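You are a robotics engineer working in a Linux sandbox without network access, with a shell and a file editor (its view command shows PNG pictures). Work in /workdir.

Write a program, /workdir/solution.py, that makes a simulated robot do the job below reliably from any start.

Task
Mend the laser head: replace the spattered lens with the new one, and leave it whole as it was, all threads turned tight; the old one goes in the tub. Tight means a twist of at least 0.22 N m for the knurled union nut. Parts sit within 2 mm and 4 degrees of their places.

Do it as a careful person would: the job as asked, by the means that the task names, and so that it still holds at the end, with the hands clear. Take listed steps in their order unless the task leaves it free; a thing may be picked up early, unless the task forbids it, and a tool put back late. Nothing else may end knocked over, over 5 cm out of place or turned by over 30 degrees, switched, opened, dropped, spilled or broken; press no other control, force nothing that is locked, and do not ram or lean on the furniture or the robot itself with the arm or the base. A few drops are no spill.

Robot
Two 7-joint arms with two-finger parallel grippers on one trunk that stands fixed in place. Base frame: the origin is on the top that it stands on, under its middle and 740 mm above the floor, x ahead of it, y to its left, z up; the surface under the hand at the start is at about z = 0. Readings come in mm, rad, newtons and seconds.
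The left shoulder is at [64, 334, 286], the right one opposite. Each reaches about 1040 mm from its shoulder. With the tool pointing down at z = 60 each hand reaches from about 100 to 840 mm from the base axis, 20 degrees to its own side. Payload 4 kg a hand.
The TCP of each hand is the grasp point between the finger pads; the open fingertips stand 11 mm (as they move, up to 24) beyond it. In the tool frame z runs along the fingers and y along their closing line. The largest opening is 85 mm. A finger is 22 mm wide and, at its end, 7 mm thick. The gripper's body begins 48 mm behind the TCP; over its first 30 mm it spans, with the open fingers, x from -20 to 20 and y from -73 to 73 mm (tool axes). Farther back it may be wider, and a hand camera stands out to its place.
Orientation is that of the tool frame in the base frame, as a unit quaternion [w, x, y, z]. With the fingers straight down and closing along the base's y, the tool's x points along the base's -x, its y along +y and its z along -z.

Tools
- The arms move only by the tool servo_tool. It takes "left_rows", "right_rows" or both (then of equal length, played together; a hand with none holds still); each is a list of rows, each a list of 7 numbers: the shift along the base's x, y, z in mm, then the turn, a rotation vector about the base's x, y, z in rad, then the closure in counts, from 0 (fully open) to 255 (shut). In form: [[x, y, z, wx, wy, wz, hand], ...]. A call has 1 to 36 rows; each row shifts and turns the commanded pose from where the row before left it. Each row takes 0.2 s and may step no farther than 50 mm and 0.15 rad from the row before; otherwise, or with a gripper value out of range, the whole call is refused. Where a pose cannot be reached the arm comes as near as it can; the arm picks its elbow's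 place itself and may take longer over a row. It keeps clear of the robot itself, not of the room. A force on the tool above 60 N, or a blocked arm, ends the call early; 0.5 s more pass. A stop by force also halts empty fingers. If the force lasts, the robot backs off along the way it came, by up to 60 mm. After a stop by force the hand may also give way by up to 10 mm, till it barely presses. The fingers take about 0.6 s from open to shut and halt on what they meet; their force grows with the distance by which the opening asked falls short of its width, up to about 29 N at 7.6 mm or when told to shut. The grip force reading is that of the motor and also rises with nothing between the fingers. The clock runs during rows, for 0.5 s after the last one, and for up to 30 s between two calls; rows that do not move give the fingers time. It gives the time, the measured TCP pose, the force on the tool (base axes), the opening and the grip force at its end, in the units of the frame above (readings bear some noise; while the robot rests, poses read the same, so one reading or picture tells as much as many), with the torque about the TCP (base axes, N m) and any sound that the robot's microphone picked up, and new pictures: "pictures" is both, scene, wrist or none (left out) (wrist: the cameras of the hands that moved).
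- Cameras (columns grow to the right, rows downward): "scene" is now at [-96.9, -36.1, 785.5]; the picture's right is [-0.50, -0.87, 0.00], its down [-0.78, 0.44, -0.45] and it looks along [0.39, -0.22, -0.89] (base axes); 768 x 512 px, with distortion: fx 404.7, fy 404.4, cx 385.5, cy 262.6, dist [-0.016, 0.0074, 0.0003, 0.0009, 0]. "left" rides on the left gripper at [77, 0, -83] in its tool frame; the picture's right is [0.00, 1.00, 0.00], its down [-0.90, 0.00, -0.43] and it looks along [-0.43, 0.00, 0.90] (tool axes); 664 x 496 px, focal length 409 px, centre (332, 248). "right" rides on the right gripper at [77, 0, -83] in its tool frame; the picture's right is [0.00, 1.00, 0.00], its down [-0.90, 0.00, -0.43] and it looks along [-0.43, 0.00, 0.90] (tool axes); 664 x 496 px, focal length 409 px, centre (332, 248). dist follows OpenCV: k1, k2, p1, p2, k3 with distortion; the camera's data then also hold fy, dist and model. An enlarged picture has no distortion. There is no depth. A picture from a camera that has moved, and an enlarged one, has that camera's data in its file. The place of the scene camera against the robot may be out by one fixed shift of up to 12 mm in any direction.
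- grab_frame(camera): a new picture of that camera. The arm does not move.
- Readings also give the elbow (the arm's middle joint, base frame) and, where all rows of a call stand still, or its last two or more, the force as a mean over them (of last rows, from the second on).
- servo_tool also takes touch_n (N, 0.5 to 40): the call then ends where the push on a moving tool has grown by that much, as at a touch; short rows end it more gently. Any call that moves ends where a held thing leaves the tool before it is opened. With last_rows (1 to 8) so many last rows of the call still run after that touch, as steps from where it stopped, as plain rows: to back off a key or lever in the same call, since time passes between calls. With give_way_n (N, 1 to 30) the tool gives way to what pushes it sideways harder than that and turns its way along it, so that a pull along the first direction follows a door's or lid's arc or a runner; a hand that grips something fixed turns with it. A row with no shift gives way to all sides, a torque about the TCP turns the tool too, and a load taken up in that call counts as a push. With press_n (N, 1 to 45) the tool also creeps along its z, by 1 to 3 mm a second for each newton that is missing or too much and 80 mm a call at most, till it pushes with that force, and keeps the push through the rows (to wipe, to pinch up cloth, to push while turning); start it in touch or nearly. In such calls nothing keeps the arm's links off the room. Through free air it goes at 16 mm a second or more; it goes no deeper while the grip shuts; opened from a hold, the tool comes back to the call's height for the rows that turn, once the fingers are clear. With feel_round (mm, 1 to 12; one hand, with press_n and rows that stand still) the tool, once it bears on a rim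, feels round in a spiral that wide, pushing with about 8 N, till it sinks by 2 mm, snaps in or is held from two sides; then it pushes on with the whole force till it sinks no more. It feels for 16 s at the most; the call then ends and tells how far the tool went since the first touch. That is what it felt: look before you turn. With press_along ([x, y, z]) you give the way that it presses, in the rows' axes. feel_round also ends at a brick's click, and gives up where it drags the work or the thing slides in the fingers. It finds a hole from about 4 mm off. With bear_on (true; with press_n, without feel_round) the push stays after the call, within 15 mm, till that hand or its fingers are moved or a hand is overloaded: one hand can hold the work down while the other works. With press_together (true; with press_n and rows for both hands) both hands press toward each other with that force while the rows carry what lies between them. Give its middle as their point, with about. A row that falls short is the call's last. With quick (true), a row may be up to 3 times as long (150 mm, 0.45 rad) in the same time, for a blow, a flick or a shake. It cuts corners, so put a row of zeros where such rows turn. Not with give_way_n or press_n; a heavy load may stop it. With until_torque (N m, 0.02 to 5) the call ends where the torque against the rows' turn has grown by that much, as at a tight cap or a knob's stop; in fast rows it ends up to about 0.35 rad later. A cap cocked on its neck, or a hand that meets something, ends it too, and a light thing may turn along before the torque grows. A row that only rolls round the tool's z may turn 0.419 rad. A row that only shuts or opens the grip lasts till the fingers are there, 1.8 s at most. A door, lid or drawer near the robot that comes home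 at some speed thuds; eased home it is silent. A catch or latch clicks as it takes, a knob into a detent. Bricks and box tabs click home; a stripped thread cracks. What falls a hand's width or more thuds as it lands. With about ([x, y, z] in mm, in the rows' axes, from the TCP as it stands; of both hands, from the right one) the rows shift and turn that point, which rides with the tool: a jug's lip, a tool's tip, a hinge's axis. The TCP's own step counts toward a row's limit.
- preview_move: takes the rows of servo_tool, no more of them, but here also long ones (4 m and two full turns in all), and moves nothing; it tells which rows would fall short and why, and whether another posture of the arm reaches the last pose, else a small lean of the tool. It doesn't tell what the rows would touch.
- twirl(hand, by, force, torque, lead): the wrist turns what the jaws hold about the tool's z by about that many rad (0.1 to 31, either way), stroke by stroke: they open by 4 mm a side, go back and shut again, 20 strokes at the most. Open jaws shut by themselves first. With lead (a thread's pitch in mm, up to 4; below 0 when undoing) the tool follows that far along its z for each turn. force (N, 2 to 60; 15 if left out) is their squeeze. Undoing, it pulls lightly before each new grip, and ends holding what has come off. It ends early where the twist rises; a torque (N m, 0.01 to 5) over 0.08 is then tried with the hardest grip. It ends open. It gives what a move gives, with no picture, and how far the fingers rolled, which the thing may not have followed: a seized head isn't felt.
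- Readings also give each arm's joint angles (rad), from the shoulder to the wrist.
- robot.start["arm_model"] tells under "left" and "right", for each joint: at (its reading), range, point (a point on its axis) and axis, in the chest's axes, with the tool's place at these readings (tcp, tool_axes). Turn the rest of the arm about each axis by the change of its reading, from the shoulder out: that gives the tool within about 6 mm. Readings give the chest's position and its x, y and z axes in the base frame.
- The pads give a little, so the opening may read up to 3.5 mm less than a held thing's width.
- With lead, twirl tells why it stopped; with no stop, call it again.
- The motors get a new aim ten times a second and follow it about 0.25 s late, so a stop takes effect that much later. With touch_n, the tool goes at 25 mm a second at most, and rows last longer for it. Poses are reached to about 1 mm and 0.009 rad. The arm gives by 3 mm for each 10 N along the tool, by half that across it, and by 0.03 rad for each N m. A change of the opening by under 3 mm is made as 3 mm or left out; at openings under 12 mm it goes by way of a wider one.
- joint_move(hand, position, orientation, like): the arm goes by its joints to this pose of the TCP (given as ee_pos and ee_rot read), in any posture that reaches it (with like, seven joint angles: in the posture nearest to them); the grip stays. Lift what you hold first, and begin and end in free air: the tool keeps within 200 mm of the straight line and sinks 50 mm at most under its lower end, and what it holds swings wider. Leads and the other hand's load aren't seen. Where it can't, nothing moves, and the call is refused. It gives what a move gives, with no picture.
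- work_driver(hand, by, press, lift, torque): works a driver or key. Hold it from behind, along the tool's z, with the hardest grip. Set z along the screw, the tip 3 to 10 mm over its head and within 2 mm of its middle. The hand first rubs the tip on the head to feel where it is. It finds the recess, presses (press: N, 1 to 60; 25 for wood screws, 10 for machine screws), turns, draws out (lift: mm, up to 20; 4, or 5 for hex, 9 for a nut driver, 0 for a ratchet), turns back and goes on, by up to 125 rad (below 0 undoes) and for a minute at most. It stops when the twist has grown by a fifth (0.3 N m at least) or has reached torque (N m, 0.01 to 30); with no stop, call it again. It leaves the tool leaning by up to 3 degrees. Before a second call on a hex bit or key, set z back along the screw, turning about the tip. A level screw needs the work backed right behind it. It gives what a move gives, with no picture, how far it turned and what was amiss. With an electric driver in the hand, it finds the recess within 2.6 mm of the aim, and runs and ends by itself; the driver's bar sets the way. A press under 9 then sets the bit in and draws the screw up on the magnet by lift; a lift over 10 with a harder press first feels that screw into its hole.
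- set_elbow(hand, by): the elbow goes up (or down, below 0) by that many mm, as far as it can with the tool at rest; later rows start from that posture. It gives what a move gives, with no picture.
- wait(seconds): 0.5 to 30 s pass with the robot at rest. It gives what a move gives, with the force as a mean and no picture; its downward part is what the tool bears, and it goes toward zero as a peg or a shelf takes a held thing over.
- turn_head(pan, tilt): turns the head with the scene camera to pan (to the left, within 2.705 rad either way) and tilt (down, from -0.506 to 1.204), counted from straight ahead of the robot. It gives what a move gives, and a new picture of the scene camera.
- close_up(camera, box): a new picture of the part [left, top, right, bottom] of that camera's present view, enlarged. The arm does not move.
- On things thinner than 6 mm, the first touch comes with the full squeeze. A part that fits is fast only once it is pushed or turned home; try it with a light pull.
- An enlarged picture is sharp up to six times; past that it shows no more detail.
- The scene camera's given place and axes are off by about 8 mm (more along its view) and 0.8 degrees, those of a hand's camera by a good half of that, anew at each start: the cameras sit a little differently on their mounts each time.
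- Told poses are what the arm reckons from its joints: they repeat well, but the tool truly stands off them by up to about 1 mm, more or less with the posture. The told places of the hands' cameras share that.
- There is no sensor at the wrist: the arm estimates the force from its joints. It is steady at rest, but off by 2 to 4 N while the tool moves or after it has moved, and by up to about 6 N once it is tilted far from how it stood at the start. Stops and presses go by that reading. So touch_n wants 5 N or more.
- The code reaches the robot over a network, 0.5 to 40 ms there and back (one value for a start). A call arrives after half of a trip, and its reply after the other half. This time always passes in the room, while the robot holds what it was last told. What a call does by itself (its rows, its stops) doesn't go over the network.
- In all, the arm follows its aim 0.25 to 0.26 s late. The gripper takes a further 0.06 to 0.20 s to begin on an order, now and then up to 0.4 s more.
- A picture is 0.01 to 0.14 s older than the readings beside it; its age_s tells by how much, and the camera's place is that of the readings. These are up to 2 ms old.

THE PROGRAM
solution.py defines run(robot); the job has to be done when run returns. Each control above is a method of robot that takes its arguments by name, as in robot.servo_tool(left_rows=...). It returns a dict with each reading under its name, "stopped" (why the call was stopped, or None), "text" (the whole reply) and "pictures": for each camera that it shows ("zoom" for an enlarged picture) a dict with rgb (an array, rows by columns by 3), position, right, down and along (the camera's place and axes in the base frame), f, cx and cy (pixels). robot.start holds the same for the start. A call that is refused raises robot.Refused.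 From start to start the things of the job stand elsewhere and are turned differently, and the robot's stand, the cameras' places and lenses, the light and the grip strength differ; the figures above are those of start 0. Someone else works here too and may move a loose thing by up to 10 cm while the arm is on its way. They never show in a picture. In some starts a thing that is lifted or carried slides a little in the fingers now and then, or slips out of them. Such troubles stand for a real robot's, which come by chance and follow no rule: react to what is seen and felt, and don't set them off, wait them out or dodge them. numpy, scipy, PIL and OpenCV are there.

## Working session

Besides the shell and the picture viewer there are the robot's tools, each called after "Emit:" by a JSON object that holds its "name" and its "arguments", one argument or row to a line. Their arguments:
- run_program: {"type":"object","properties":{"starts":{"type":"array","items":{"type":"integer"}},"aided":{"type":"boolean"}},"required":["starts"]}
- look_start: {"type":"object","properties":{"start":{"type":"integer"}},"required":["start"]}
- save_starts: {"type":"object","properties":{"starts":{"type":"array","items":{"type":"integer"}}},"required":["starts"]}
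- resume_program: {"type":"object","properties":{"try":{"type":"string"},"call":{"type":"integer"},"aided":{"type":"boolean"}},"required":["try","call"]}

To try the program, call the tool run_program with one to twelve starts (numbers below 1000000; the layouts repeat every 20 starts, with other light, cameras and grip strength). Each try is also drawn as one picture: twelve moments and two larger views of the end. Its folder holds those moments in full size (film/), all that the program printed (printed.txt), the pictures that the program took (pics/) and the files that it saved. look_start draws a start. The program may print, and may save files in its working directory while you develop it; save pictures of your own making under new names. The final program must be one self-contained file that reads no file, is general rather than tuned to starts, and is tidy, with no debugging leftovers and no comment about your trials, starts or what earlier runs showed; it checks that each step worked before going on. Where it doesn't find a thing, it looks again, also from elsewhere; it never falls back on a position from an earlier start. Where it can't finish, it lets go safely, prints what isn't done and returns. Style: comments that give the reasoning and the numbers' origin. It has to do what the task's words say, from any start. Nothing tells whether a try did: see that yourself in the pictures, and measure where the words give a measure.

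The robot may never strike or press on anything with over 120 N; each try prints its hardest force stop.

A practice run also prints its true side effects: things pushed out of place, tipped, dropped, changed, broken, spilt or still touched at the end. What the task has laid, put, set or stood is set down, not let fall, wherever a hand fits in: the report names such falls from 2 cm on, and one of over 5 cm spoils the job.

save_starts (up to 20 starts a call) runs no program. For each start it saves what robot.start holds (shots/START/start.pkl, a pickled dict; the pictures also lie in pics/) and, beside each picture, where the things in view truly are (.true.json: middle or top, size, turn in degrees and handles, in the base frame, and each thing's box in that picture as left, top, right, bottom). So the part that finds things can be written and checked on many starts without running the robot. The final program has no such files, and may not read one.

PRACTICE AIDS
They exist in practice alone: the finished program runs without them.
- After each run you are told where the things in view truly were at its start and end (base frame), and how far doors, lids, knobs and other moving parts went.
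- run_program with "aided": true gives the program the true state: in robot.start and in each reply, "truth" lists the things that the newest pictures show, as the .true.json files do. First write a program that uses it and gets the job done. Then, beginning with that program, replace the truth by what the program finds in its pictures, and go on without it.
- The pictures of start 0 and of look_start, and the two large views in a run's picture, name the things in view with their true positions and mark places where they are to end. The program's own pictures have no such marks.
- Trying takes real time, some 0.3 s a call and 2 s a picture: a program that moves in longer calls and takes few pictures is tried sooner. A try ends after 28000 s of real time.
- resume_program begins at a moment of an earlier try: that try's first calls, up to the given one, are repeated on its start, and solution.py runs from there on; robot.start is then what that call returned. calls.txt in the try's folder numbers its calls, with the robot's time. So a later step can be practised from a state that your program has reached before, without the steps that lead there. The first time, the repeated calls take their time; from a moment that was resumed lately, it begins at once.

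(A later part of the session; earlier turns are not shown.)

```bash
cd /workdir; sed -n 380,900p solution.py
```

```text
        hidden += (~seen & wanted).sum()
    return both / max(either, hidden / 2, 1)


def spots(view, stuff, radius, level):
    """The middles, in pixels, of patches of this stuff with about this radius, the plainest first."""
    middle = view.on_level(np.array(view.clear.shape[::-1]) / 2, level)
    size = np.clip(radius * view.scale(middle), 1.5, min(view.clear.shape) / 2)
    shrink = min(1.0, 6 / size)
    patch = cv2.resize(view.like(stuff) * view.clear, None, fx=shrink, fy=shrink, interpolation=cv2.INTER_AREA)
    patch = cv2.morphologyEx(patch, cv2.MORPH_CLOSE, cv2.getStructuringElement(cv2.MORPH_ELLIPSE, (9, 9)))    # rings
    patch = cv2.GaussianBlur(patch, (0, 0), 0.7 * size * shrink) - cv2.GaussianBlur(patch, (0, 0), 1.6 * size * shrink)
    rows, columns = np.nonzero((patch == cv2.dilate(patch, np.ones((7, 7)))) & (patch > 0.06))
    order = np.argsort(-patch[rows, columns])[:12]
    return (np.c_[columns, rows][order] + 0.5) / shrink - 0.5


Sighting = namedtuple("Sighting", "sure pose")


def best_sighting(sightings):
    return max(sightings, key=lambda found: found.sure, default=Sighting(0.0, None))


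def crossing(eyes, points):
    """Where sightings of one point best agree: each is some seven times surer across its ray than along it."""
    weights = [np.eye(3) - 0.98 * np.outer(ray, ray) for ray in unit(np.subtract(points, eyes))]
    return np.linalg.solve(sum(weights), sum(weight @ point for weight, point in zip(weights, points)))


class Part:
    """A loose round part: how it looks, how it is gripped, and where it was last seen."""

    outline = None
    seat = None      # height of its underside on the whole head
    colour = None    # the stuff by which it is picked out,
    patch = None     # and the height and radius of that stuff on it
    width = None     # the opening that the fingers read on it
    tip = None       # height of the fingertips over its underside, in a square grip
    waist = None     # height of the pads' middle in a leant grip
    lean = 0.8       # the most that the fingers can lean on it as it stands, with the camera clear of the bench
    sag = 0.0        # how far its axis points down when it lies on its side
    propped = [0.8]  # its tilts, roughly, when it leans on something

    def __init__(self, name):
        self.name, self.shape = name, Shape(self.outline)
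        # This far behind any grip on it, the fingertips are clear of it.
        self.depth = max(self.shape.height - self.tip, np.hypot(self.shape.radius, self.shape.height / 2) + 5) + 12
        self.pose = None
        self.seated = False    # whether it sits right on the head
        self.tries = 0         # at picking it up, since that last worked

    @property
    def middle(self):
        return self.pose.point(self.shape.height / 2)

    def lying(self, heading):
        """Its axis when it lies on its side with its top toward this heading."""
        return unit([np.cos(heading), np.sin(heading), -np.tan(self.sag)])

    def grasp(self, pose, axes):
        """The TCP's place for gripping it at this pose with the tool turned so."""
        along = -np.dot(axes[:, 2], pose.axis)
        # The pads meet its axis 5 mm behind their tips. Their corners must stay off the end that it may stand on.
        height, spare = self.waist, 4 + 5 * abs(along) + 9 * np.sqrt(max(1 - along ** 2, 0))
        if along > 0.99:
            height = self.tip + 5
        elif abs(along) > 0.4:
            height = max(height, spare) if along > 0 else min(height, self.shape.height - spare)
        return pose.point(height) - (fingertip(self.width) - 5) * axes[:, 2]

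    def fit_to(self, view, guess, reach, screens):
        return fit(view, self.shape, guess, FREE, reach, screens)

    def judge(self, view, guess, reach, screens=()):
        """Fit it near the guess; gives the pose and how well edges and colours bear that out, 0 to 1."""
        pose, agree = self.fit_to(view, guess, reach, screens)
        sure = min(agree, coverage(view, self.shape, pose, screens))
        return Sighting(sure, pose)

    def sightings(self, view, level, possible, screens):
        """Its poses, resting at about this height, that the picture suggests at pixels where that is possible."""
        axes = [UP, *map(self.lying, AROUND), *(turn(tilt * way) @ UP for tilt in self.propped for way in RING[::2])]
        heights = [level + self.shape.resting(np.zeros(3), axis).point(self.patch[0])[2] for axis in axes]
        for pixel in filter(lambda each: possible(each, level), spots(view, self.colour, self.patch[1], heights[0])):
            guesses = [Pose(view.on_level(pixel, z) - self.patch[0] * axis, axis) for z, axis in zip(heights, axes)]
            fill = [coverage(view, self.shape, guess, screens) for guess in guesses]
            tried = 8 if view.scale(guesses[0].foot) > 2.5 else 2    # only a near view tells the ways of lying apart
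            for k in {0, *np.argsort(fill)[-tried:]}:
                if fill[k] > max(0.25, 0.5 * max(fill)):
                    yield self.judge(view, guesses[k], 8.0, screens)

    def alike(self, a, b, shift, lean=np.pi):
        """Whether two of its poses differ by less than this, leaving aside which end is which."""
        middles = [pose.point(self.shape.height / 2) for pose in (a, b)]
        return norm(middles[0] - middles[1]) < shift and abs(np.dot(a.axis, b.axis)) >= np.cos(lean)


class Lens(Part):
    outline, seat, colour, patch = LENS_OUTLINE, 99.0, "blue", (8, 18)
    width, tip, waist, lean = 35.4, 5.5, 7.5, 0.6

    def __init__(self, name, clean):
        super().__init__(name)
        self.clean = clean

    def fit_to(self, view, guess, reach, screens):
        """Its two faces differ only in how deep the glass lies. That shows from near by, unless at a glancing angle."""
        pose, agree = super().fit_to(view, guess, reach, screens)
        facing = np.dot(pose.axis, unit(view.eye - pose.point(self.waist)))
        if agree > 0.4 and view.scale(pose.foot) > 3 and abs(facing) > 0.5:
            flipped, better = super().fit_to(view, Pose(pose.point(self.shape.height), -pose.axis), 2.5, screens)
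            if better > agree + 0.05:    # the right way round, 0.1 to 0.2 more of its edges agree
                pose, agree = flipped, better
        return pose, agree if self.has_its_glass(view, pose) else 0.0

    def has_its_glass(self, view, pose):
        """The new lens's glass is bluish and the spattered one's brown; where none shows, it may be either."""
        pixels = view.project(pose.point(5.5) + np.mgrid[-9:10:2, -9:10:2, 0:1].reshape(3, -1).T @ pose.axes.T)
        pixels = pixels[(self.shape.stuff[meet(view, self.shape, pose, pixels)[1]] == "glass") & view.shows(pixels)]
        if len(pixels) < 12:
            return True
        red, _, blue = np.median(view.sample(view.rgb, pixels)[:, 0], axis=0) * USUAL_GREEN / view.bench
        return (blue > 0.85 * red) == self.clean


class Nozzle(Part):
    outline, seat, colour, patch = NOZZLE_OUTLINE, 108.0, "copper", (66, 10)
    width, tip, waist = 22.0, 26.0, 37.0
    sag = 0.17    # from its collar down to its cone
    propped = [0.5, 1.1]


class Nut(Part):
    outline, seat, colour, patch = NUT_OUTLINE, 96.0, "dark", (17.5, 26.7)
    # The square grip is shallow, so that the nozzle's tip stays clear of the palm as the nut goes over it.
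    width, tip, waist = 53.5, 24.0, 17.5

    def sightings(self, view, level, possible, screens):
        """Mouth up, it shows by the black inside it, even where shadow makes all round it dark."""
        yield from super().sightings(view, level, possible, screens)
        mouths = [pixel for pixel in spots(view, "hollow", 20, level + 25) if possible(pixel, level)]
        for pixel in mouths[:2]:
            yield self.judge(view, Pose(view.on_level(pixel, level + self.shape.height), -UP), 8.0, screens)

    def fit_to(self, view, guess, reach, screens):
        """Its outline is the same end for end, but only its top is evenly lit from the rim inward."""
        pose, agree = super().fit_to(view, guess, reach, screens)
        facing = np.dot(pose.axis, unit(view.eye - pose.point(self.waist)))
        end = pose.point(self.shape.height * (facing > 0))
        inner, rim = (view.project(end + radius * RING @ pose.axes.T) for radius in (18.5, 24.3))
        seen = view.shows(inner) & view.shows(rim)
        if agree > 0.2 and abs(facing) > 0.3 and seen.sum() > 5:
            inner, rim = (view.sample(view.rgb, pixels[seen]).sum(axis=-1) + 1 for pixels in (inner, rim))
            even = abs(np.median(inner / rim) - 1) < 0.25    # the top gives 0.9 to 1.1, the mouth mostly under 0.6
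            if even != (facing > 0):
                flipped, better = super().fit_to(view, Pose(pose.point(self.shape.height), -pose.axis), 4.0, screens)
                if better > agree or not even:
                    return flipped, better
        return pose, agree


# ---------------------------------------------------------------- the arms

SHOULDER = np.array([64.0, 334.0, 286.0])    # the left one
UPPER_ARM, FOREARM, HAND = 420.8, 314.3, 309.5    # from the arm's model
FINGERS_DOWN = np.diag([1.0, -1.0, -1.0])    # the camera's side of the tool toward the base's x
WINDING = 2.4       # the wrist turns this far either way before the elbow has to sink for it
TURN_STEP = 0.14    # a row may turn by 0.15


def tool_axes(heading, along=-UP):
    """The tool with its camera's side toward this heading, then leant so that the fingers point along."""
    return turn(swing(-UP, along)) @ turn(heading * UP) @ FINGERS_DOWN


def heading_of(axes):
    side = turn(swing(axes[:, 2], -UP)) @ axes[:, 0]
    return np.arctan2(side[1], side[0])


def swivelled(place, axes, centre, by):
    """The tool's pose turned about the upright through this point."""
    return centre + turn(by * UP) @ (place - centre), turn(by * UP) @ axes


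def fingertip(gap):
    """How far the tips stand beyond the TCP: they swing on 57 mm links, from 11 mm (open) to 24 mm (shut)."""
    return 11 + 57.15 * (np.sqrt(1 - (gap / 114.3 - 0.1) ** 2) - 0.765)


def finger_hulls(gap):
    """Corners, in the tool's axes, of the pads, the fingers' backs, the links and the palm, with a little to spare."""
    y, z = gap / 2, fingertip(gap)
    outlines = ([(11.5, y, z), (11.5, y + 8, z), (11.5, y, z - 39), (11.5, y + 8, z - 39)],
                [(8, y + 6, z - 8), (8, y + 13, z - 14), (14, y + 20, z - 42), (14, y + 3, z - 42)],
                [(18, y + 4, z - 42), (18, y + 16, z - 42), (20, y + 1, -70), (20, y + 33, z - 56), (20, y + 33, -70)],
                [(22, 0, -47), (22, 25, -47), (22, 0, -70), (22, 25, -70)])
    return [np.array([(sx * a, sy * b, c) for a, b, c in outline for sx in (-1, 1)])
            for outline in outlines for sy in (-1, 1)]


def hand_points(gap):
    """Points all over the hand, in the tool's axes: fingers, palm, wrist and camera."""
    points = [(hull[:, None] + t * (hull[None] - hull[:, None])).reshape(-1, 3)
              for hull in finger_hulls(gap) for t in (0.25, 0.5)]
    back = np.r_[48, 78:330:24]
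    radii = np.interp(back, [48, 78, 110, 150, 220, 320], [20, 42, 48, 50, 60, 70])
    points += [radius * RING - z * UP for radius, z in zip(radii, back)]
    points += [radius * RING + [82, 0, z] for radius, z in ((0, -61), (20, -66), (32, -85), (32, -105))]
    return np.unique(np.vstack(points).round(), axis=0)


class Arm:
    def __init__(self, robot, side):
        self.robot, self.side = robot, side
        self.sign = 1 if side == "left" else -1
        self.shoulder = SHOULDER * [1, self.sign, 1]
        self.note(robot.start)
        self.aim, self.closure = (self.place, self.axes), 0
        self.rested = self.joints    # its posture when it was first taken aside
        picture = robot.start["pictures"][side]
        self.camera = self.axes.T @ (picture["position"] - self.place), self.axes.T @ camera_axes(picture)
        self.green = bench_colour(picture)
        self.head = None    # the head's axis as this arm finds it, once its camera is calibrated
        self.load = None    # the part in its fingers,
        self.grip = None    # and that part's pose in the tool's axes

    def note(self, reply):
        def read(name):
            return np.array(reply[f"{self.side}_{name}"], float)
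        self.place, self.axes = read("ee_pos"), Rotation.from_quat(read("ee_rot")[[1, 2, 3, 0]]).as_matrix()
        self.force, self.torque, self.gap = read("ft_force"), read("ft_torque"), float(read("finger_gap"))
        self.elbow, self.joints = read("elbow"), read("joint angles")

    @property
    def twist(self):
        """The torque on the tool about the head's axis, in N m."""
        return (self.torque + np.cross(self.place - self.head, self.force) / 1000)[2]

    @property
    def holds_squarely(self):
        """Whether the fingers point down the load's axis, from its top."""
        return angle_between(self.grip.axis, -UP) < 0.12

    @property
    def contorted(self):
        """Leant moves can turn the wrist over, or nearly; its ends are then not where the plans take them to be."""
        return self.joints[5] < 0.15 or abs(self.joints[4]) > 1.5

    # Reach and the wrist's winding

    def to_wrist(self, place, axes):
        return place - HAND * axes[:, 2] - self.shoulder

    def reaches(self, place, axes):
        """The elbow folds to 230 mm and stretches to 735 mm; this keeps some way from both, and from the mast."""
        wrist = self.to_wrist(place, axes)
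        return 243 < norm(wrist) < 710 and (wrist[0] > 0 or self.sign * wrist[1] > -180)

    def bearing(self, place, axes):
        return np.arctan2(*self.to_wrist(place, axes)[1::-1])

    def winding(self, place, axes):
        """How far the wrist is turned from its middle, where the camera is on the side away from the shoulder."""
        return wrap(heading_of(axes) - self.bearing(place, axes))

    def elbow_points(self, place, axes):
        """Where the elbow's underside may be. It stays up, unless a leant tool winds the last joint near its end."""
        wrist = self.to_wrist(place, axes)
        across, far = unit(np.cross(UP, wrist)), norm(wrist)
        rise = np.arccos((far ** 2 + UPPER_ARM ** 2 - FOREARM ** 2) / (2 * far * UPPER_ARM))
        elbow = UPPER_ARM * turn(-rise * across) @ unit(wrist)
        hinge = unit(np.cross(wrist - elbow, axes[:, 2]))
        last_joint = angle_between(hinge if np.dot(hinge, across) < -0.5 else -hinge, axes[:, 1])
        swings = np.linspace(0, 1.7, 6) * np.sign(self.winding(place, axes)) if last_joint > WINDING + 0.2 else [0]
        return np.vstack([self.shoulder + turn(by * unit(wrist)) @ elbow + 55 * RING - 40 * UP for by in swings])

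    def wound(self, place, winding, along=-UP):
        """The tool's axes with the wrist turned so far and the fingers pointing this way."""
        return tool_axes(self.bearing(place, tool_axes(0.0, along)) + winding, along)

    def raise_elbow(self):
        """Leant moves can leave the elbow out to the side, where it meets the mast and hems the wrist in."""
        aside = np.dot(self.elbow - self.shoulder, unit(np.cross(UP, self.to_wrist(self.place, self.axes))))
        if abs(aside) > 120:
            with suppress(self.robot.Refused):
                self.note(self.robot.set_elbow(hand=self.side, by=300))

    # Moves

    def path(self, stops, step=45.0, turn_step=TURN_STEP):
        """Poses, one for each row, through these stops; the wrist never winds over its ends."""
        place, axes = self.aim
        wrist_turn = -self.sign * self.joints[6]
        winding = wrist_turn + wrap(self.winding(place, axes) - wrist_turn)
        poses = []
        for to, to_axes in stops:
            bearing_change = wrap(self.bearing(to, to_axes) - self.bearing(place, axes))
            twist = wrap(heading_of(to_axes) - heading_of(axes))
            if abs(twist) > 0.05:
                twist = self.winding(to, to_axes) - winding + bearing_change
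            lean, to_lean = swing(-UP, axes[:, 2]), swing(-UP, to_axes[:, 2])
            count = int(max(norm(to - place) / step, (abs(twist) + norm(to_lean - lean)) / turn_step)) + 1
            for t in np.arange(1, count + 1) / count:
                poses.append((place + t * (to - place), turn(lean + t * (to_lean - lean))
                              @ turn((heading_of(axes) + t * twist) * UP) @ FINGERS_DOWN))
            place, axes, winding = to, to_axes, winding + twist - bearing_change
        return poses

    def rows(self, poses):
        """The robot takes each shift to the nearest 0.1 mm; with the places rounded, nothing is lost over the rows."""
        return [[*(b[0].round(1) - a[0].round(1)).tolist(), *turn_of(b[1] @ a[1].T).tolist(), self.closure]
                for a, b in zip([self.aim] + poses, poses)]

    def can_follow(self, stops):
        rows = self.rows(self.path(stops, 150.0, 0.7))
        return "every row is in reach" in self.robot.preview_move(**{self.side + "_rows": rows})["text"]

    def follow(self, poses, **stop_at):
        """Play these poses. Tells whether the touch or torque asked for ended it; other stops are setbacks."""
        far = norm(poses[-1][0] - self.aim[0]) > 30
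        for first in range(0, len(poses), 36):
            batch = poses[first:first + 36]
            reply = self.robot.servo_tool(**{self.side + "_rows": self.rows(batch)}, **stop_at)
            self.note(reply)
            self.aim = batch[-1]
            short = norm(self.place - self.aim[0]) > 8 or norm(turn_of(self.axes @ self.aim[1].T)) > 0.15
            if reply["stopped"] or short:
                self.aim = self.place, self.axes
            if self.load and (self.gap < self.load.width - 6 or "left the tool" in (reply["stopped"] or "")):
                part, self.load = self.load, None
                part.pose = self.grip.carried_by(self.place, self.axes)
                raise Slip(part)
            if reply["stopped"] and stop_at:
                return True
            if reply["stopped"] or short:
                raise Setback(f"the {self.side} arm did not get where it should")
        # After a stop, the arm's own aim and the one kept here differ a little; moves through the air take that out.
        if far and not stop_at:
            place, axes = self.aim
            self.aim = place + 0.3 * (self.place - place), turn(0.3 * turn_of(self.axes @ axes.T)) @ axes
        return False

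    def go(self, place, axes=None, step=45.0, **stop_at):
        return self.follow(self.path([(place, self.aim[1] if axes is None else axes)], step), **stop_at)

    def go_by_joints(self, place, axes):
        """The way out of a posture that no straight move leaves; it swings wide, so it is kept for that."""
        goal = dict(position=place.tolist(), orientation=Rotation.from_matrix(axes).as_quat()[[3, 0, 1, 2]].tolist())
        for _ in range(12):    # the robot searches for a way at random, so one refusal is not final
            with suppress(self.robot.Refused):
                self.note(self.robot.joint_move(hand=self.side, like=self.rested.tolist(), **goal))
                self.aim = self.place, self.axes
                return
        raise Setback(f"the {self.side} arm finds no way out of its posture")

    def wind(self, winding):
        self.roll(winding - self.winding(*self.aim))

    def advance(self, by, step=45.0, **stop_at):
        """Move along the fingers."""
        return self.go(self.aim[0] + by * self.aim[1][:, 2], step=step, **stop_at)

    def roll(self, by, rise=0.0, **stop_at):
        """Turn about the tool's own axis, counterclockwise from behind the hand.

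        The elbow swings out to help the wrist, and could reach the leaflet: so slow rows, and twelve at a time.
        """
        (place, axes), count = self.aim, int(abs(by) / TURN_STEP) + 1
        poses = [(place - t * rise * axes[:, 2], axes @ turn(-t * by * UP)) for t in np.arange(1, count + 1) / count]
        for first in range(0, count, 12):
            self.raise_elbow()
            if self.follow(poses[first:first + 12], **stop_at):
                return True
        return False

    def swivel(self, by):
        """Turn about the head's axis, counterclockwise from above."""
        count = int(abs(by) / 0.05) + 1
        self.follow([swivelled(*self.aim, self.head, t * by) for t in np.arange(1, count + 1) / count])

    def open_to(self, gap):
        self.closure = int(np.clip(round(255 * (1 - gap / 85)), 0, 255))
        self.follow([self.aim])

    # Pictures

    def view(self, picture):
        hidden = [self.place + hull @ self.axes.T for hull in finger_hulls(self.gap)]
        return View(picture, self.place + self.axes @ self.camera[0], self.axes @ self.camera[1], self.green, hidden)

    def look(self):
        picture = self.robot.grab_frame(camera=self.side)["pictures"][self.side]
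        self.green = bench_colour(picture)
        return self.view(picture)

    def look_at(self, point, radius):
        """An enlarged picture of all within this radius of a point."""
        picture = self.robot.start["pictures"][self.side]
        whole, size = self.view(picture), np.array(picture["rgb"].shape[1::-1])
        half = np.minimum(radius * whole.scale(point) * size / size[1], size / 2)
        middle = np.clip(whole.project(point), half, size - half)
        box = [int(v) for v in (*(middle - half), *(middle + half))]
        picture = self.robot.close_up(camera=self.side, box=box)["pictures"]["zoom"]
        return self.view(picture)


# ---------------------------------------------------------------- the bench

CELL = 2.0
CORNER = np.array([-100.0, -650.0])    # the map covers all that the arms reach in front of the robot
GRID = np.stack(np.meshgrid(CORNER[0] + CELL * np.arange(450), CORNER[1] + CELL * np.arange(650), indexing="ij"), -1)
FROM_MAST = np.linalg.norm(GRID, axis=-1)
FROM_ARM = np.hypot(GRID[..., 0] - SHOULDER[0], abs(GRID[..., 1]) - SHOULDER[1])

# Half length, half width and height of the head's plate, body, side plates and hose fittings.
HEAD_BOXES = [(50, 65, 11), (32, 32, 90), (20, 46, 46), (47, 18, 40)]
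LEDGE = np.array([[-110, -27, 98], [71, 27, 125]])    # corners of the plate that overhangs the mast's foot
TUB_HALF, TUB_RIM, TUB_FLOOR = np.array([52.5, 47.5]), 32.0, 4.0


def cells(points):
    index = np.rint((np.asarray(points)[..., :2] - CORNER) / CELL).astype(int)
    return tuple(np.moveaxis(np.clip(index, 0, np.array(GRID.shape[:2]) - 1), -1, 0))


def disc(radius):
    return cv2.getStructuringElement(cv2.MORPH_ELLIPSE, (2 * round(radius / CELL) + 1,) * 2)


def distance_to(mask):
    return CELL * cv2.distanceTransform((~mask).astype(np.uint8), cv2.DIST_L2, 5)


def in_box(points, middle, heading, half):
    local = (points - middle[:2]) @ turn(heading * UP)[:2, :2]
    return (abs(local) <= half).all(axis=-1)


def from_above(view, stuff, z):
    """The picture's colour map laid out on the bench's grid, at this height."""
    pixels = view.project(np.dstack([GRID, np.full(GRID.shape[:2], z)]))
    return (view.sample(view.like(stuff), pixels) > 0.5) & view.shows(pixels)


def find_tub(view, near=None):
    """The tub's middle and heading, from its red rim; None unless the picture shows the whole of it, from above."""
    red = cv2.morphologyEx(from_above(view, "red", TUB_RIM).astype(np.uint8), cv2.MORPH_CLOSE, disc(4))
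    found = []
    for outline in cv2.findContours(red, cv2.RETR_EXTERNAL, cv2.CHAIN_APPROX_SIMPLE)[0]:
        middle, size, degrees = cv2.minAreaRect((CORNER + CELL * outline[:, 0, ::-1]).astype(np.float32))
        # The near wall's outside shows too, and adds up to 20 mm on the camera's side at a slant of 40 degrees.
        whole = 85 < min(size) and max(size) < 128 and cv2.contourArea(outline) * CELL ** 2 > 0.5 * size[0] * size[1]
        if whole and angle_between(view.eye - at(middle, TUB_RIM), UP) < 0.7:
            found.append((np.array(middle), np.radians(degrees) + (np.pi / 2 if size[1] > size[0] else 0)))
    near = view.eye if near is None else near
    return min(found, key=lambda tub: norm(tub[0] - near[:2]), default=None)


class Bench:
    """What stands where: bare top, head, tub, leaflet and loose parts, as heights on a grid."""

    def __init__(self, views, head):
        self.head = head
        self.bare = np.any([from_above(view, "bench", 0.0) for view in views], axis=0)
        self.bare = cv2.morphologyEx(self.bare.astype(np.uint8), cv2.MORPH_CLOSE, disc(3)) > 0    # scratches
        self.tub = None
        # The robot's mast, its foot, and the arms' bases under their shoulders stand on the bench too.
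        robot = np.select([FROM_MAST < 25, FROM_MAST < 42, FROM_MAST < 50, FROM_ARM < 70], [270.0, 120.0, 35.0, 270.0])
        self.fixed = np.max([self.leaflet(), self.head_heights(), robot], axis=0)

    def may_bear(self, place, height):
        """Whether a place lies within the bench's edges, with nothing fixed there above this height."""
        return -60 < place[0] < 780 and abs(place[1]) < 640 and self.fixed[cells(place)] < height

    def head_heights(self):
        near = np.linalg.norm(GRID - self.head[:2], axis=-1) < 85
        heading = min(np.radians(np.arange(0, 180, 2)),
                      key=lambda h: self.bare[near][in_box(GRID[near], self.head, h, HEAD_BOXES[0][:2])].sum())
        neck = 102 * (np.linalg.norm(GRID - self.head[:2], axis=-1) < 23)
        return np.max([neck] + [box[2] * in_box(GRID, self.head, heading, box[:2]) for box in HEAD_BOXES], axis=0)

    def leaflet(self):
        """The leaflet leans back from its foot, 265 mm up in 150; its foot is the longest straight end of the green."""
        large = cv2.morphologyEx((~self.bare).astype(np.uint8), cv2.MORPH_OPEN, disc(70)) > 0
        offset = GRID - self.head[:2]
        border = offset[large & (distance_to(self.bare) <= CELL) & (np.linalg.norm(offset, axis=-1) < 450)]
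        lines = []
        for heading in np.radians(np.arange(-50, 51)):
            back = np.array([np.cos(heading), np.sin(heading)])
            votes, depths = np.histogram(border @ back, np.arange(60, 360, 2))
            votes = np.convolve(votes, [1, 1, 1], "same")
            lines.append((votes.max(), depths[votes.argmax()], heading))
        votes, depth, heading = max(lines)
        if votes * CELL < 100:
            return 270.0 * large
        behind, along = np.moveaxis(offset @ turn(heading * UP)[:2, :2] - [depth, 0], -1, 0)
        # It is 420 mm wide. Beside its ends it only hides the bench, as far back as the wall may stand.
        middle = np.median(along[large & (abs(behind) < 3) & (distance_to(self.bare) <= CELL)])
        beside = along[(cv2.erode(self.bare.astype(np.uint8), disc(4)) > 0) & (abs(behind - 20) < 5)]
        ends = beside[beside < middle].max(initial=-np.inf), beside[beside > middle].min(initial=np.inf)
        clear = (ends[1] - ends[0] > 410) & ((along < ends[0]) | (along > ends[1])) & (behind < 250)
        return np.clip(10 + behind * 265 / 150, 0, 270) * ~(self.bare | clear)

    def heights(self, parts, work_in_tub):
        """The tub's wall is thickened on the side away from the work, lest the fingers close on it with a part."""
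        top = self.fixed.astype(np.float32)
        if self.tub:
            walls = np.where(in_box(GRID, *self.tub, TUB_HALF - 5) & work_in_tub, TUB_FLOOR, TUB_RIM)
            top = np.maximum(top, walls * in_box(GRID, *self.tub, TUB_HALF + 20 * work_in_tub))
        for part in parts:
            points = part.shape.points(part.pose, CELL)
            np.maximum.at(top, cells(points), points[:, 2])
        return top.astype(np.float32)


class Room:
    """Tells how far a hand keeps from all that stands on the bench."""

    def __init__(self, heights):
```

View /workdir/runs/060_start1046/film.png

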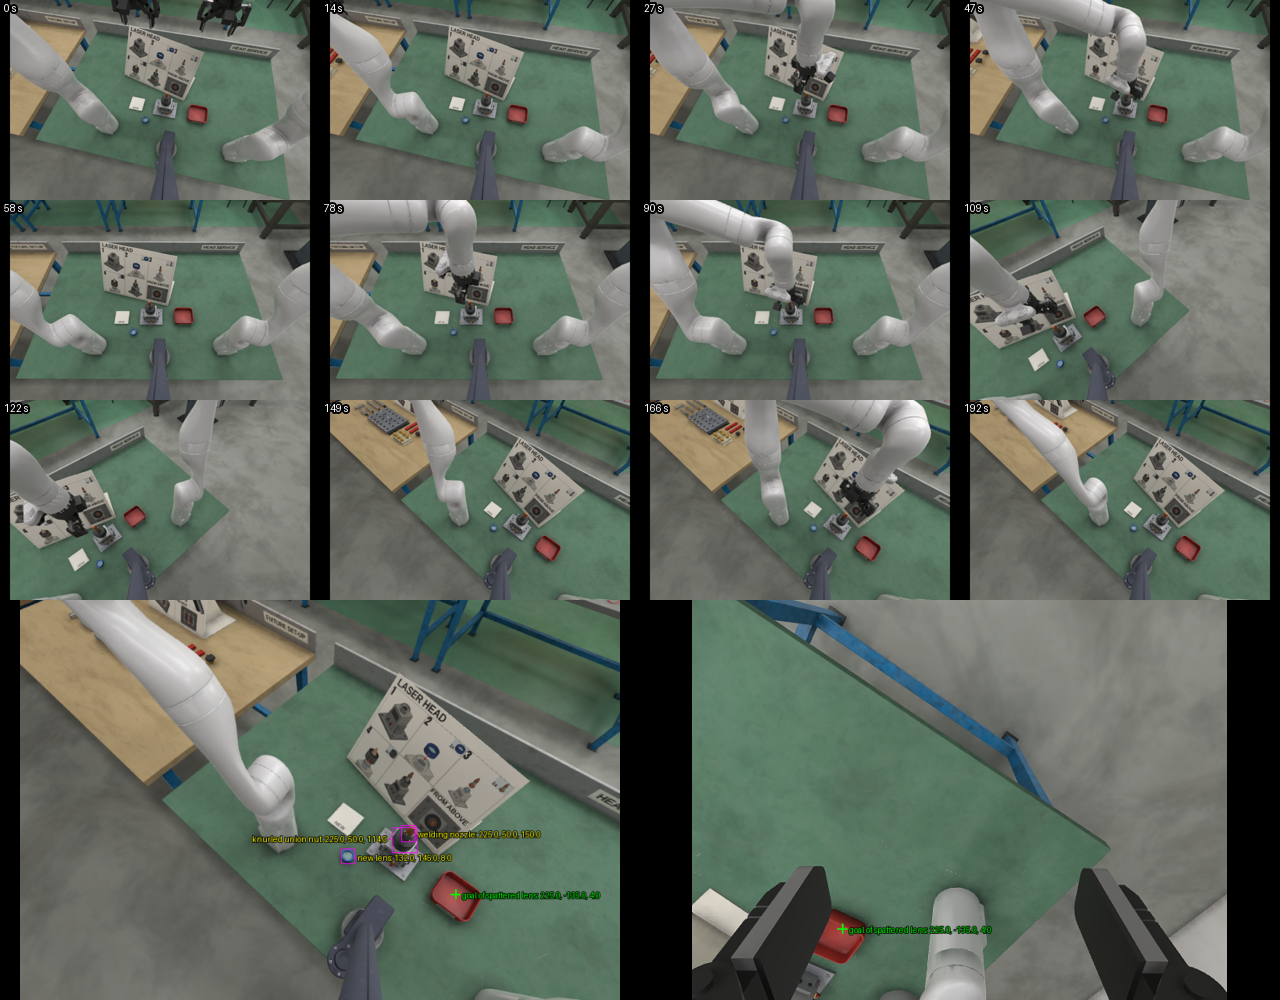

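```bash
cd /workdir; ls runs/060_start1046 runs/060_start1046/pics | head -100; ls dev
```

```text
runs/060_start1046:
calls.txt
film
film.png
pics
printed.txt
solution.py

runs/060_start1046/pics:
000_left.json
000_left.png
000_right.json
000_right.png
000_scene.json
000_scene.png
005_scene.json
005_scene.png
008_left.json
008_left.png
012_left.json
012_left.png
016_left.json
016_left.png
019_left.json
019_left.png
023_left.json
023_left.png
026_zoom.json
026_zoom.png
030_zoom.json
030_zoom.png
033_zoom.json
033_zoom.png
037_zoom.json
037_zoom.png
040_scene.json
040_scene.png
043_left.json
043_left.png
047_left.json
047_left.png
051_left.json
051_left.png
054_left.json
054_left.png
058_left.json
058_left.png
061_zoom.json
061_zoom.png
065_zoom.json
065_zoom.png
068_zoom.json
068_zoom.png
072_zoom.json
072_zoom.png
075_scene.json
075_scene.png
078_left.json
078_left.png
082_left.json
082_left.png
086_left.json
086_left.png
089_left.json
089_left.png
093_left.json
093_left.png
096_zoom.json
096_zoom.png
099_zoom.json
099_zoom.png
103_zoom.json
103_zoom.png
107_zoom.json
107_zoom.png
110_scene.json
110_scene.png
112_left.json
112_left.png
117_left.json
117_left.png
120_left.json
120_left.png
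124_left.json
124_left.png
127_left.json
127_left.png
130_zoom.json
130_zoom.png
134_zoom.json
134_zoom.png
137_zoom.json
137_zoom.png
140_zoom.json
140_zoom.png
base.py
br.sh
build.sh
dbg.py
e1.py
e10.py
e11.py
e12.py
e13.py
e2.py
e3.py
e4.py
e5.py
e6.py
e7.py
e8.py
e9.py
ed.py
ev.py
ev2.py
hook.sh
lg.sh
m.py
pp.py
sh.py
show.py
vt.py
x1.py
x10.py
x11.py
x12.py
x13.py
x14.py
x2.py
x3.py
x4.py
x5.py
x6.py
x7.py
x8.py
x9.py
```

```bash
cd /workdir; sed -n 900,1250p solution.py
```

```text
    def __init__(self, heights):
        self.heights = heights
        self.layers = []
        for margin in (2, 4, 6, 10, 14, 20):
            grown = cv2.dilate(heights, disc(margin))
            self.layers.append((margin, grown + np.where(grown > 12, margin, 1.0)))

    def clearance(self, points):
        index, from_ledge = cells(points), np.maximum(LEDGE[0] - points, points - LEDGE[1]).max(axis=1).min()
        return max([margin for margin, top in self.layers
                    if margin <= from_ledge and (points[:, 2] >= top[index]).all()], default=0)


# ---------------------------------------------------------------- the job

SURE = 0.5          # a part that is there gets 0.7 or more from Part.judge, and other things under 0.3
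HIGH = 300.0        # the fingers clear the leaflet and all else with the TCP at this height
LOOSE = 95.0        # loose parts may have been moved unseen, so the hand crosses above the tallest, of 84 mm
STEEPEST = -0.42    # the tool leans 65 degrees at most; beyond that the wrist comes near the bench
MOST_LEAN = 1.0     # of a grip, a little short of that
STROKES = 6         # of the wrist from end to end, for the nut's four turns
PITCH = 1.5         # of its thread
STROKE_RISE = PITCH * WINDING / np.pi
NUT_FREE = 102.0    # height of the nut's underside when it rests on the neck, off the thread
ROUND_NUT = 66.0    # the opening in which the fingers pass round the nut, 6 mm clear of it
TIGHT = 0.36        # N m: the 0.22 asked for, and the 0.14 by which one reading of the twist may be off

Plan = namedtuple("Plan", "place axes stops")


class Job:
    def __init__(self, robot):
        self.robot = robot
        # The left arm does the work where it can: the tub stands under the right one's shoulder.
        self.arms = [Arm(robot, "left"), Arm(robot, "right")]
        self.old, self.new = Lens("spattered lens", clean=False), Lens("new lens", clean=True)
        self.nozzle, self.nut = Nozzle("nozzle"), Nut("union nut")
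        self.parts = [self.old, self.new, self.nozzle, self.nut]
        self.wanted = [self.new, self.nozzle, self.nut]
        self.stack = [self.old, self.nozzle, self.nut]    # what is on the head, from below
        self.tight = True
        self.laid = False            # whether the old lens was last set down, and did not fall
        self.doubted = [self.new]    # parts that have to be looked for
        self.hints = []              # poses at which a wide look has suggested one of them
        self.shunned = []            # poses of the tool that have come to nothing
        self.bench = None

    # ------------------------------------------------------------ getting to know the bench

    def scene_views(self):
        """The scene camera's view as it stands, then straight ahead and to either side."""
        for pan in (None, 0.0, -0.7, 0.7):
            reply = self.robot.grab_frame(camera="scene") if pan is None else self.robot.turn_head(pan=pan, tilt=1.1)
            picture = reply["pictures"]["scene"]
            yield View(picture, np.array(picture["position"]), camera_axes(picture), bench_colour(picture))

    def head_shape(self):
        outlines = [raised(part.outline, part.seat) for part in self.stack]
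        return Shape(*outlines[1:]) if self.nut in self.stack else Shape(NECK_OUTLINE, *outlines)

    def heads_in(self, view):
        """Where a copper cone stands over a dark nut with bench all round, unlike those drawn on the leaflet."""
        shape, found = self.head_shape(), []
        for pixel in spots(view, "copper", 10, 175):
            foot = at(view.on_level(pixel, 175), 0)
            green = view.sample(view.like("bench"), view.project(foot + 100 * RING)).mean()
            found.append((green * coverage(view, shape, Pose(foot, UP)), foot))
        return [foot for score, foot in sorted(found, key=lambda f: -f[0]) if score > 0.2 and 90 < foot[0] < 600]

    def find_head(self):
        """Find the head in the scene camera's picture, then with the hand's. Gives the wide views from above it."""
        arm = self.arm
        for each in self.arms:
            self.rest(each)
            each.rested = each.joints
        for scene in self.scene_views():
            for foot in self.heads_in(scene)[:2]:
                try:
                    arm.go(at(foot, HIGH), arm.wound(foot, -WINDING))
                    for head in self.heads_in(arm.look())[:1]:
                        return self.calibrate(head)
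                except Setback as why:
                    print(f"Looking on, as {why}.")
                self.rest(arm)
        raise Trouble("the laser head was not found")

    def calibrate(self, head):
        """Look at the head from all round, and find the mount of the camera that makes these views agree.

        Gives the wide views, which also show the bench.
        """
        arm, shape = self.arm, self.head_shape()
        windings = np.linspace(-WINDING, WINDING, 4)
        arm.go(at(head, HIGH), arm.wound(head, -WINDING))
        shots = []
        for height, winding in [(HIGH, w) for w in windings] + [(220.0, w) for w in windings[::-1]]:
            arm.go(at(head, height))
            arm.wind(winding)
            view = arm.look() if height == HIGH else arm.look_at(at(head, shape.height - 45), 60)
            shots.append((view, arm.place, arm.axes))

        def apply(x):
            """x: the mount's shift and turn, the head's place, and the arm's own small error in each view."""
            camera = arm.camera[0] + x[:3], arm.camera[1] @ turn(x[3:6])
            for k, (view, place, axes) in enumerate(shots):
                view.eye, view.axes = place + axes @ camera[0] + at(x[8 + 2 * k:], 0), axes @ camera[1]
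            return camera, Pose(at(head[:2] + x[6:8], 0), UP)

        def errors(x, edges, spread):
            pose = apply(x)[1]
            off = np.concatenate([misfit(view, pose, e) for (view, _, _), e in zip(shots, edges)]) / spread
            return np.r_[0.45 * np.sign(off) * np.sqrt(np.log1p(off ** 2)), x / expected]

        # The task gives about 4 mm and 8 mrad for the mount, and up to 1 mm for the arm.
        expected = np.r_[[4.0] * 3, [0.008] * 3, 30, 30, [0.3] * (2 * len(shots))]
        x = np.zeros(len(expected))
        for reach in (14, 10, 6, 4, 2.5, 1.5, 1, 0.8):
            pose = apply(x)[1]
            edges = [find_edges(view, shape, pose, reach) for view, _, _ in shots]
            x = least_squares(errors, x, x_scale=expected, args=(edges, reach / 5), max_nfev=5).x
        camera, pose = apply(x)
        agree = np.mean([(abs(misfit(view, pose, e)) < 0.5).sum() / max(e.tried, 1)
                         for (view, _, _), e in zip(shots, edges)])
        if agree < 0.4:
            raise Setback("the views of the head do not agree")
        arm.camera, arm.head = camera, pose.foot
        return [view for view, _, _ in shots[:4]]

    def prepare(self):
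        """Map the bench, and calibrate both hands' cameras while the whole head is there to do it on."""
        left, right = self.arms
        views = self.find_head()
        self.bench, right.head = Bench(views, left.head), left.head
        self.bench.tub = next(filter(None, (find_tub(view, left.head) for view in views)), None)
        for part in self.stack:
            self.note(part, Pose(at(left.head, part.seat), UP))
        best = best_sighting(found for view in views for found in self.sightings(view, self.new))
        if best.sure > SURE:
            self.note(self.new, best.pose)
        try:
            self.use(right)
            self.calibrate(left.head)
        except Setback as why:
            print(f"The right camera stays as it was given, as {why}.")

    # ------------------------------------------------------------ keeping track of the parts

    def note(self, part, pose):
        """Record where a part was seen, whether that is on the head, and whether it sits right there."""
        part.pose, offset = pose, norm((pose.foot - self.arm.head)[:2])
        highest = NUT_FREE if part is self.nut and not self.tight else part.seat
        part.seated = offset < 4 and pose.tilt < 0.05 and part.seat - 3 < pose.foot[2] < highest + 2
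        on_head = norm((part.middle - self.arm.head)[:2]) < 45 and part.middle[2] > 85
        if on_head and part not in self.stack:
            self.stack.append(part)
        elif not on_head and part in self.stack:
            self.stack.remove(part)
        self.doubted = [p for p in self.doubted if p is not part]

    def in_tub(self, part, margin=8.0):
        tub = self.bench.tub
        return bool(tub) and part is not self.arm.load and in_box(part.middle[:2], *tub, TUB_HALF - margin)

    def screens(self, part):
        """What may hide a part from the camera: the head's neck and the other parts."""
        arm = self.arm
        others = [(p.shape, arm.grip.carried_by(arm.place, arm.axes) if p is arm.load else p.pose)
                  for p in self.parts if p is not part and p.pose]
        return others + [(Shape(NECK_OUTLINE), Pose(arm.head, UP))]

    def sightings(self, view, part):
        """Where this picture shows the part, nearly whole, on the bench or on the head; the likeliest first."""
        def possible(pixel, level):
            if level:
                return norm((view.on_level(pixel, level + part.patch[0]) - self.arm.head)[:2]) < 45
            return self.bench.may_bear(view.on_level(pixel, part.patch[1]), 60)

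        twins = [p.pose for p in self.parts if p is not part and p.colour == part.colour and p not in self.doubted]
        hanging = [140.0] * (part is self.nut and self.nozzle in self.stack)    # a falling nut may catch on the cone
        found = [each for level in (0.0, part.seat, *hanging)
                 for each in part.sightings(view, level, possible, self.screens(part))
                 if view.shows(view.project(part.shape.points(each.pose))).mean() > 0.75
                 and not any(part.alike(each.pose, twin, 12) for twin in twins)]
        return sorted(found, key=lambda each: -each.sure - 0.05 * each.pose.axis[2])

    def close_view(self, part):
        return self.arm.look_at(part.middle, max(part.shape.radius + 20, part.shape.height * 0.7))

    def see(self, part):
        """Measure the part where it should be; if it is not just there, it has to be looked for."""
        best = part.judge(self.close_view(part), part.pose, 6.0, self.screens(part))
        # A fit that is weak, as of the nut in deep shadow, counts only if it bears out what was known.
        if best.sure < 0.3 or not part.alike(best.pose, part.pose, *((10, 0.3) if best.sure > SURE else (3, 0.1))):
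            self.doubted.append(part)
            raise Setback(f"the {part.name} is not where it should be")
        self.note(part, best.pose)

    def look_about(self):
        """A wide look before the hand goes down, as someone may have moved a thing into its way."""
        view, moved = self.arm.look(), []
        for part in self.parts:
            if part.pose and part not in self.stack and part is not self.arm.load:
                if coverage(view, part.shape, part.pose, self.screens(part)) < 0.4:
                    best = best_sighting(self.sightings(view, part))
                    if best.sure > 0.6 and 10 < norm(best.pose.foot - part.pose.foot) < 130 and not any(
                            part.alike(best.pose, other, 10) for other in self.hints):
                        part.pose = best.pose
                        self.hints.append(best.pose)
                        self.doubted.append(part)
                        moved.append(part.name)
        tub = find_tub(view, self.bench.head)
        if tub and (not self.bench.tub or norm(tub[0] - self.bench.tub[0]) > 25):
            self.bench.tub = tub
            moved.append("tub")
        if moved:
            raise Setback(f"the {' and the '.join(moved)} seemed to have been moved")

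    def stand_round(self, place, heights):
        """Bring a camera to each side of this place in turn, at these heights, with whichever arm gets there.

        Where there is no room straight above, as beside the mast, the fingers point at it aslant.
        """
        slants = [-UP[None]] + [unit(slant * RING[::3] - UP) for slant in (0.35, 0.7)]
        for height, winding in product(heights, (0.8, -0.8, -WINDING + 0.1, WINDING - 0.1)):
            room = self.room()
            for ways, arm in product(slants, [self.arm] if self.arm.load else self.arms):
                places, gap = place + ways * (height - place[2]) / ways[:, 2:], arm.gap if arm.load else 85.0
                choices = [(0.0, above, arm.wound(above, winding, way)) for above, way in zip(places, ways)]
                if self.reach_with(arm, choices, room, gap, 0.0):
                    yield arm
                    break

    def likely_places(self, last, colour, radius):
        """Where to look for a thing: where it was, round the head, where the scene camera hints, and farther out."""
        def places():
            yield from (last, self.bench.head)
            self.rest(self.arm)
            for scene in list(self.scene_views()):
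                for pixel in spots(scene, colour, radius, 10)[:3]:
                    yield scene.on_level(pixel, 10)
            for x, y in ((-60, 170), (-60, -170), (120, 280), (120, -280), (40, 420), (40, -420)):
                yield self.bench.head + [x, y, 0]

        tried = []
        for place in places():
            if all(norm((place - other)[:2]) > 50 for other in tried) and self.bench.may_bear(place, 150):
                tried.append(place)
                yield place

    def inspect(self, part):
        """How a part lies shows only from near by, and one view can mislead: two from different sides must agree."""
        views, guesses, best, screens = [], [part.pose], best_sighting([]), self.screens(part)
        for _ in self.stand_round(part.middle, (max(part.middle[2] + part.depth + 20, LOOSE + 35), HIGH)):
            views.append(self.close_view(part))
            guesses += [found.pose for found in self.sightings(views[-1], part)[:2]]
            for guess in guesses if len(views) > 1 else []:
                (a, eye_a), (b, eye_b) = sorted(((part.judge(view, guess, 5.0, screens), view.eye) for view in views),
                                                key=lambda each: each[0].sure)[-2:]
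                if part.alike(a.pose, b.pose, 8, 0.15):
                    middles = [found.pose.point(part.shape.height / 2) for found in (a, b)]
                    foot = b.pose.foot + crossing([eye_a, eye_b], middles) - middles[1]
                    best = best_sighting([best, Sighting(a.sure, Pose(foot, b.pose.axis))])
            if best.sure > 0.65 or len(views) == 4 or (len(views) == 3 and best.sure < 0.3):
                break
        return best

    def search(self, part):
        last, inspected = part.middle if part.pose else self.bench.head, []
        for place in self.likely_places(last, part.colour, part.patch[1]):
            for arm in self.stand_round(place, [HIGH]):
                rough = best_sighting(found for found in self.sightings(arm.look(), part)
                                      if sum(part.alike(found.pose, other, 25) for other in inspected) < 2)
                if rough.sure > 0.35:
                    part.pose = rough.pose
                    inspected.append(rough.pose)
                    best = self.inspect(part)
                    if best.sure > SURE:
                        return self.note(part, best.pose)
        raise Trouble(f"the {part.name} was not found")

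    def locate_tub(self):
        last = at(self.bench.tub[0], 0) if self.bench.tub else self.bench.head
        for place in self.likely_places(last, "red", 50):
            for arm in self.stand_round(place, (170.0, HIGH)):
                tub = find_tub(arm.look(), place)
                if tub:
                    self.bench.tub = tub
                    return
        raise Trouble("the tub was not found")

    # ------------------------------------------------------------ getting about

    def room(self, without=None):
        parts = [part for part in self.parts if part.pose and part not in (without, self.arm.load)]
        return Room(self.bench.heights(parts, self.in_tub(without, 0.0) if without else self.arm.load is self.old))

    def route(self, arm, goal, room):
        """Stops up, across and down to the goal's poses, as low as keeps 20 mm from everything; or None."""
        arm.raise_elbow()
        points = hand_points(arm.gap)
        if arm.load:
            points = np.vstack([points, arm.load.shape.points(arm.grip)])
        (start, start_axes), (end, end_axes) = arm.aim, goal[0]
        lowest = LOOSE - min((points @ axes.T)[:, 2].min() for axes in (start_axes, end_axes))
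        heights = [0.0] * (norm(end - start) < 30) + [*np.arange(lowest, HIGH, 25), HIGH]
        over_head = [(at(self.bench.head, HIGH), arm.wound(self.bench.head, 0.0))]
        ways = [(z, [], z) for z in heights] + [(a, over_head, b) for a in (lowest, HIGH) for b in (lowest, HIGH)]
        tries = []
        for first, detour, last in ways:
            stops = [(at(start, max(start[2], first)), start_axes), *detour, (at(end, max(end[2], last)), end_axes)]
            crossing = arm.path(stops, 15.0)[len(arm.path(stops[:1], 15.0)) - 1:]
            if tries.count(bool(detour)) < 2 and all(arm.reaches(*stop) for stop in stops[1:]) and (
                    first == last == HIGH or all(room.clearance(p + points @ a.T) >= 20 for p, a in crossing)):
                if arm.can_follow(stops + goal):
                    return stops + goal[:1]
                tries.append(bool(detour))
        return None

    def travel(self, plan):
        arm, stops, step = self.arm, plan.stops, 30.0 if self.arm.load else 45.0
        if plan.place[2] < LOOSE < stops[-2][0][2]:
            arm.follow(arm.path(stops[:-1], step))
            self.look_about()
            stops = stops[-1:]
        arm.follow(arm.path(stops, step))

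    def go_to(self, place, axes):
        stops = self.route(self.arm, [(place, axes)], self.room())
        if not stops:
            raise Setback(f"the {self.arm.side} arm finds no way there")
        self.travel(Plan(place, axes, stops))

    def rest(self, arm):
        """Up, and out to its own side, where it is clear of the other arm and of the scene camera's view."""
        place = np.array([280.0, arm.sign * 660.0, 430.0])
        goal, stuck = (place, arm.wound(place, 0.0)), False
        if norm(arm.aim[0] - place) > 10:
            stops = self.bench and self.route(arm, [goal], self.room())
            try:
                arm.follow(arm.path(stops or [(at(arm.aim[0], max(arm.aim[0][2], HIGH)), arm.aim[1]), goal]))
            except Setback as why:
                if isinstance(why, Slip) or arm.place[2] < 200:
                    raise
                stuck = True
        if stuck or arm.contorted:
            arm.go_by_joints(*goal)

    def use(self, arm):
        if arm is not self.arm:
            self.rest(self.arm)
```

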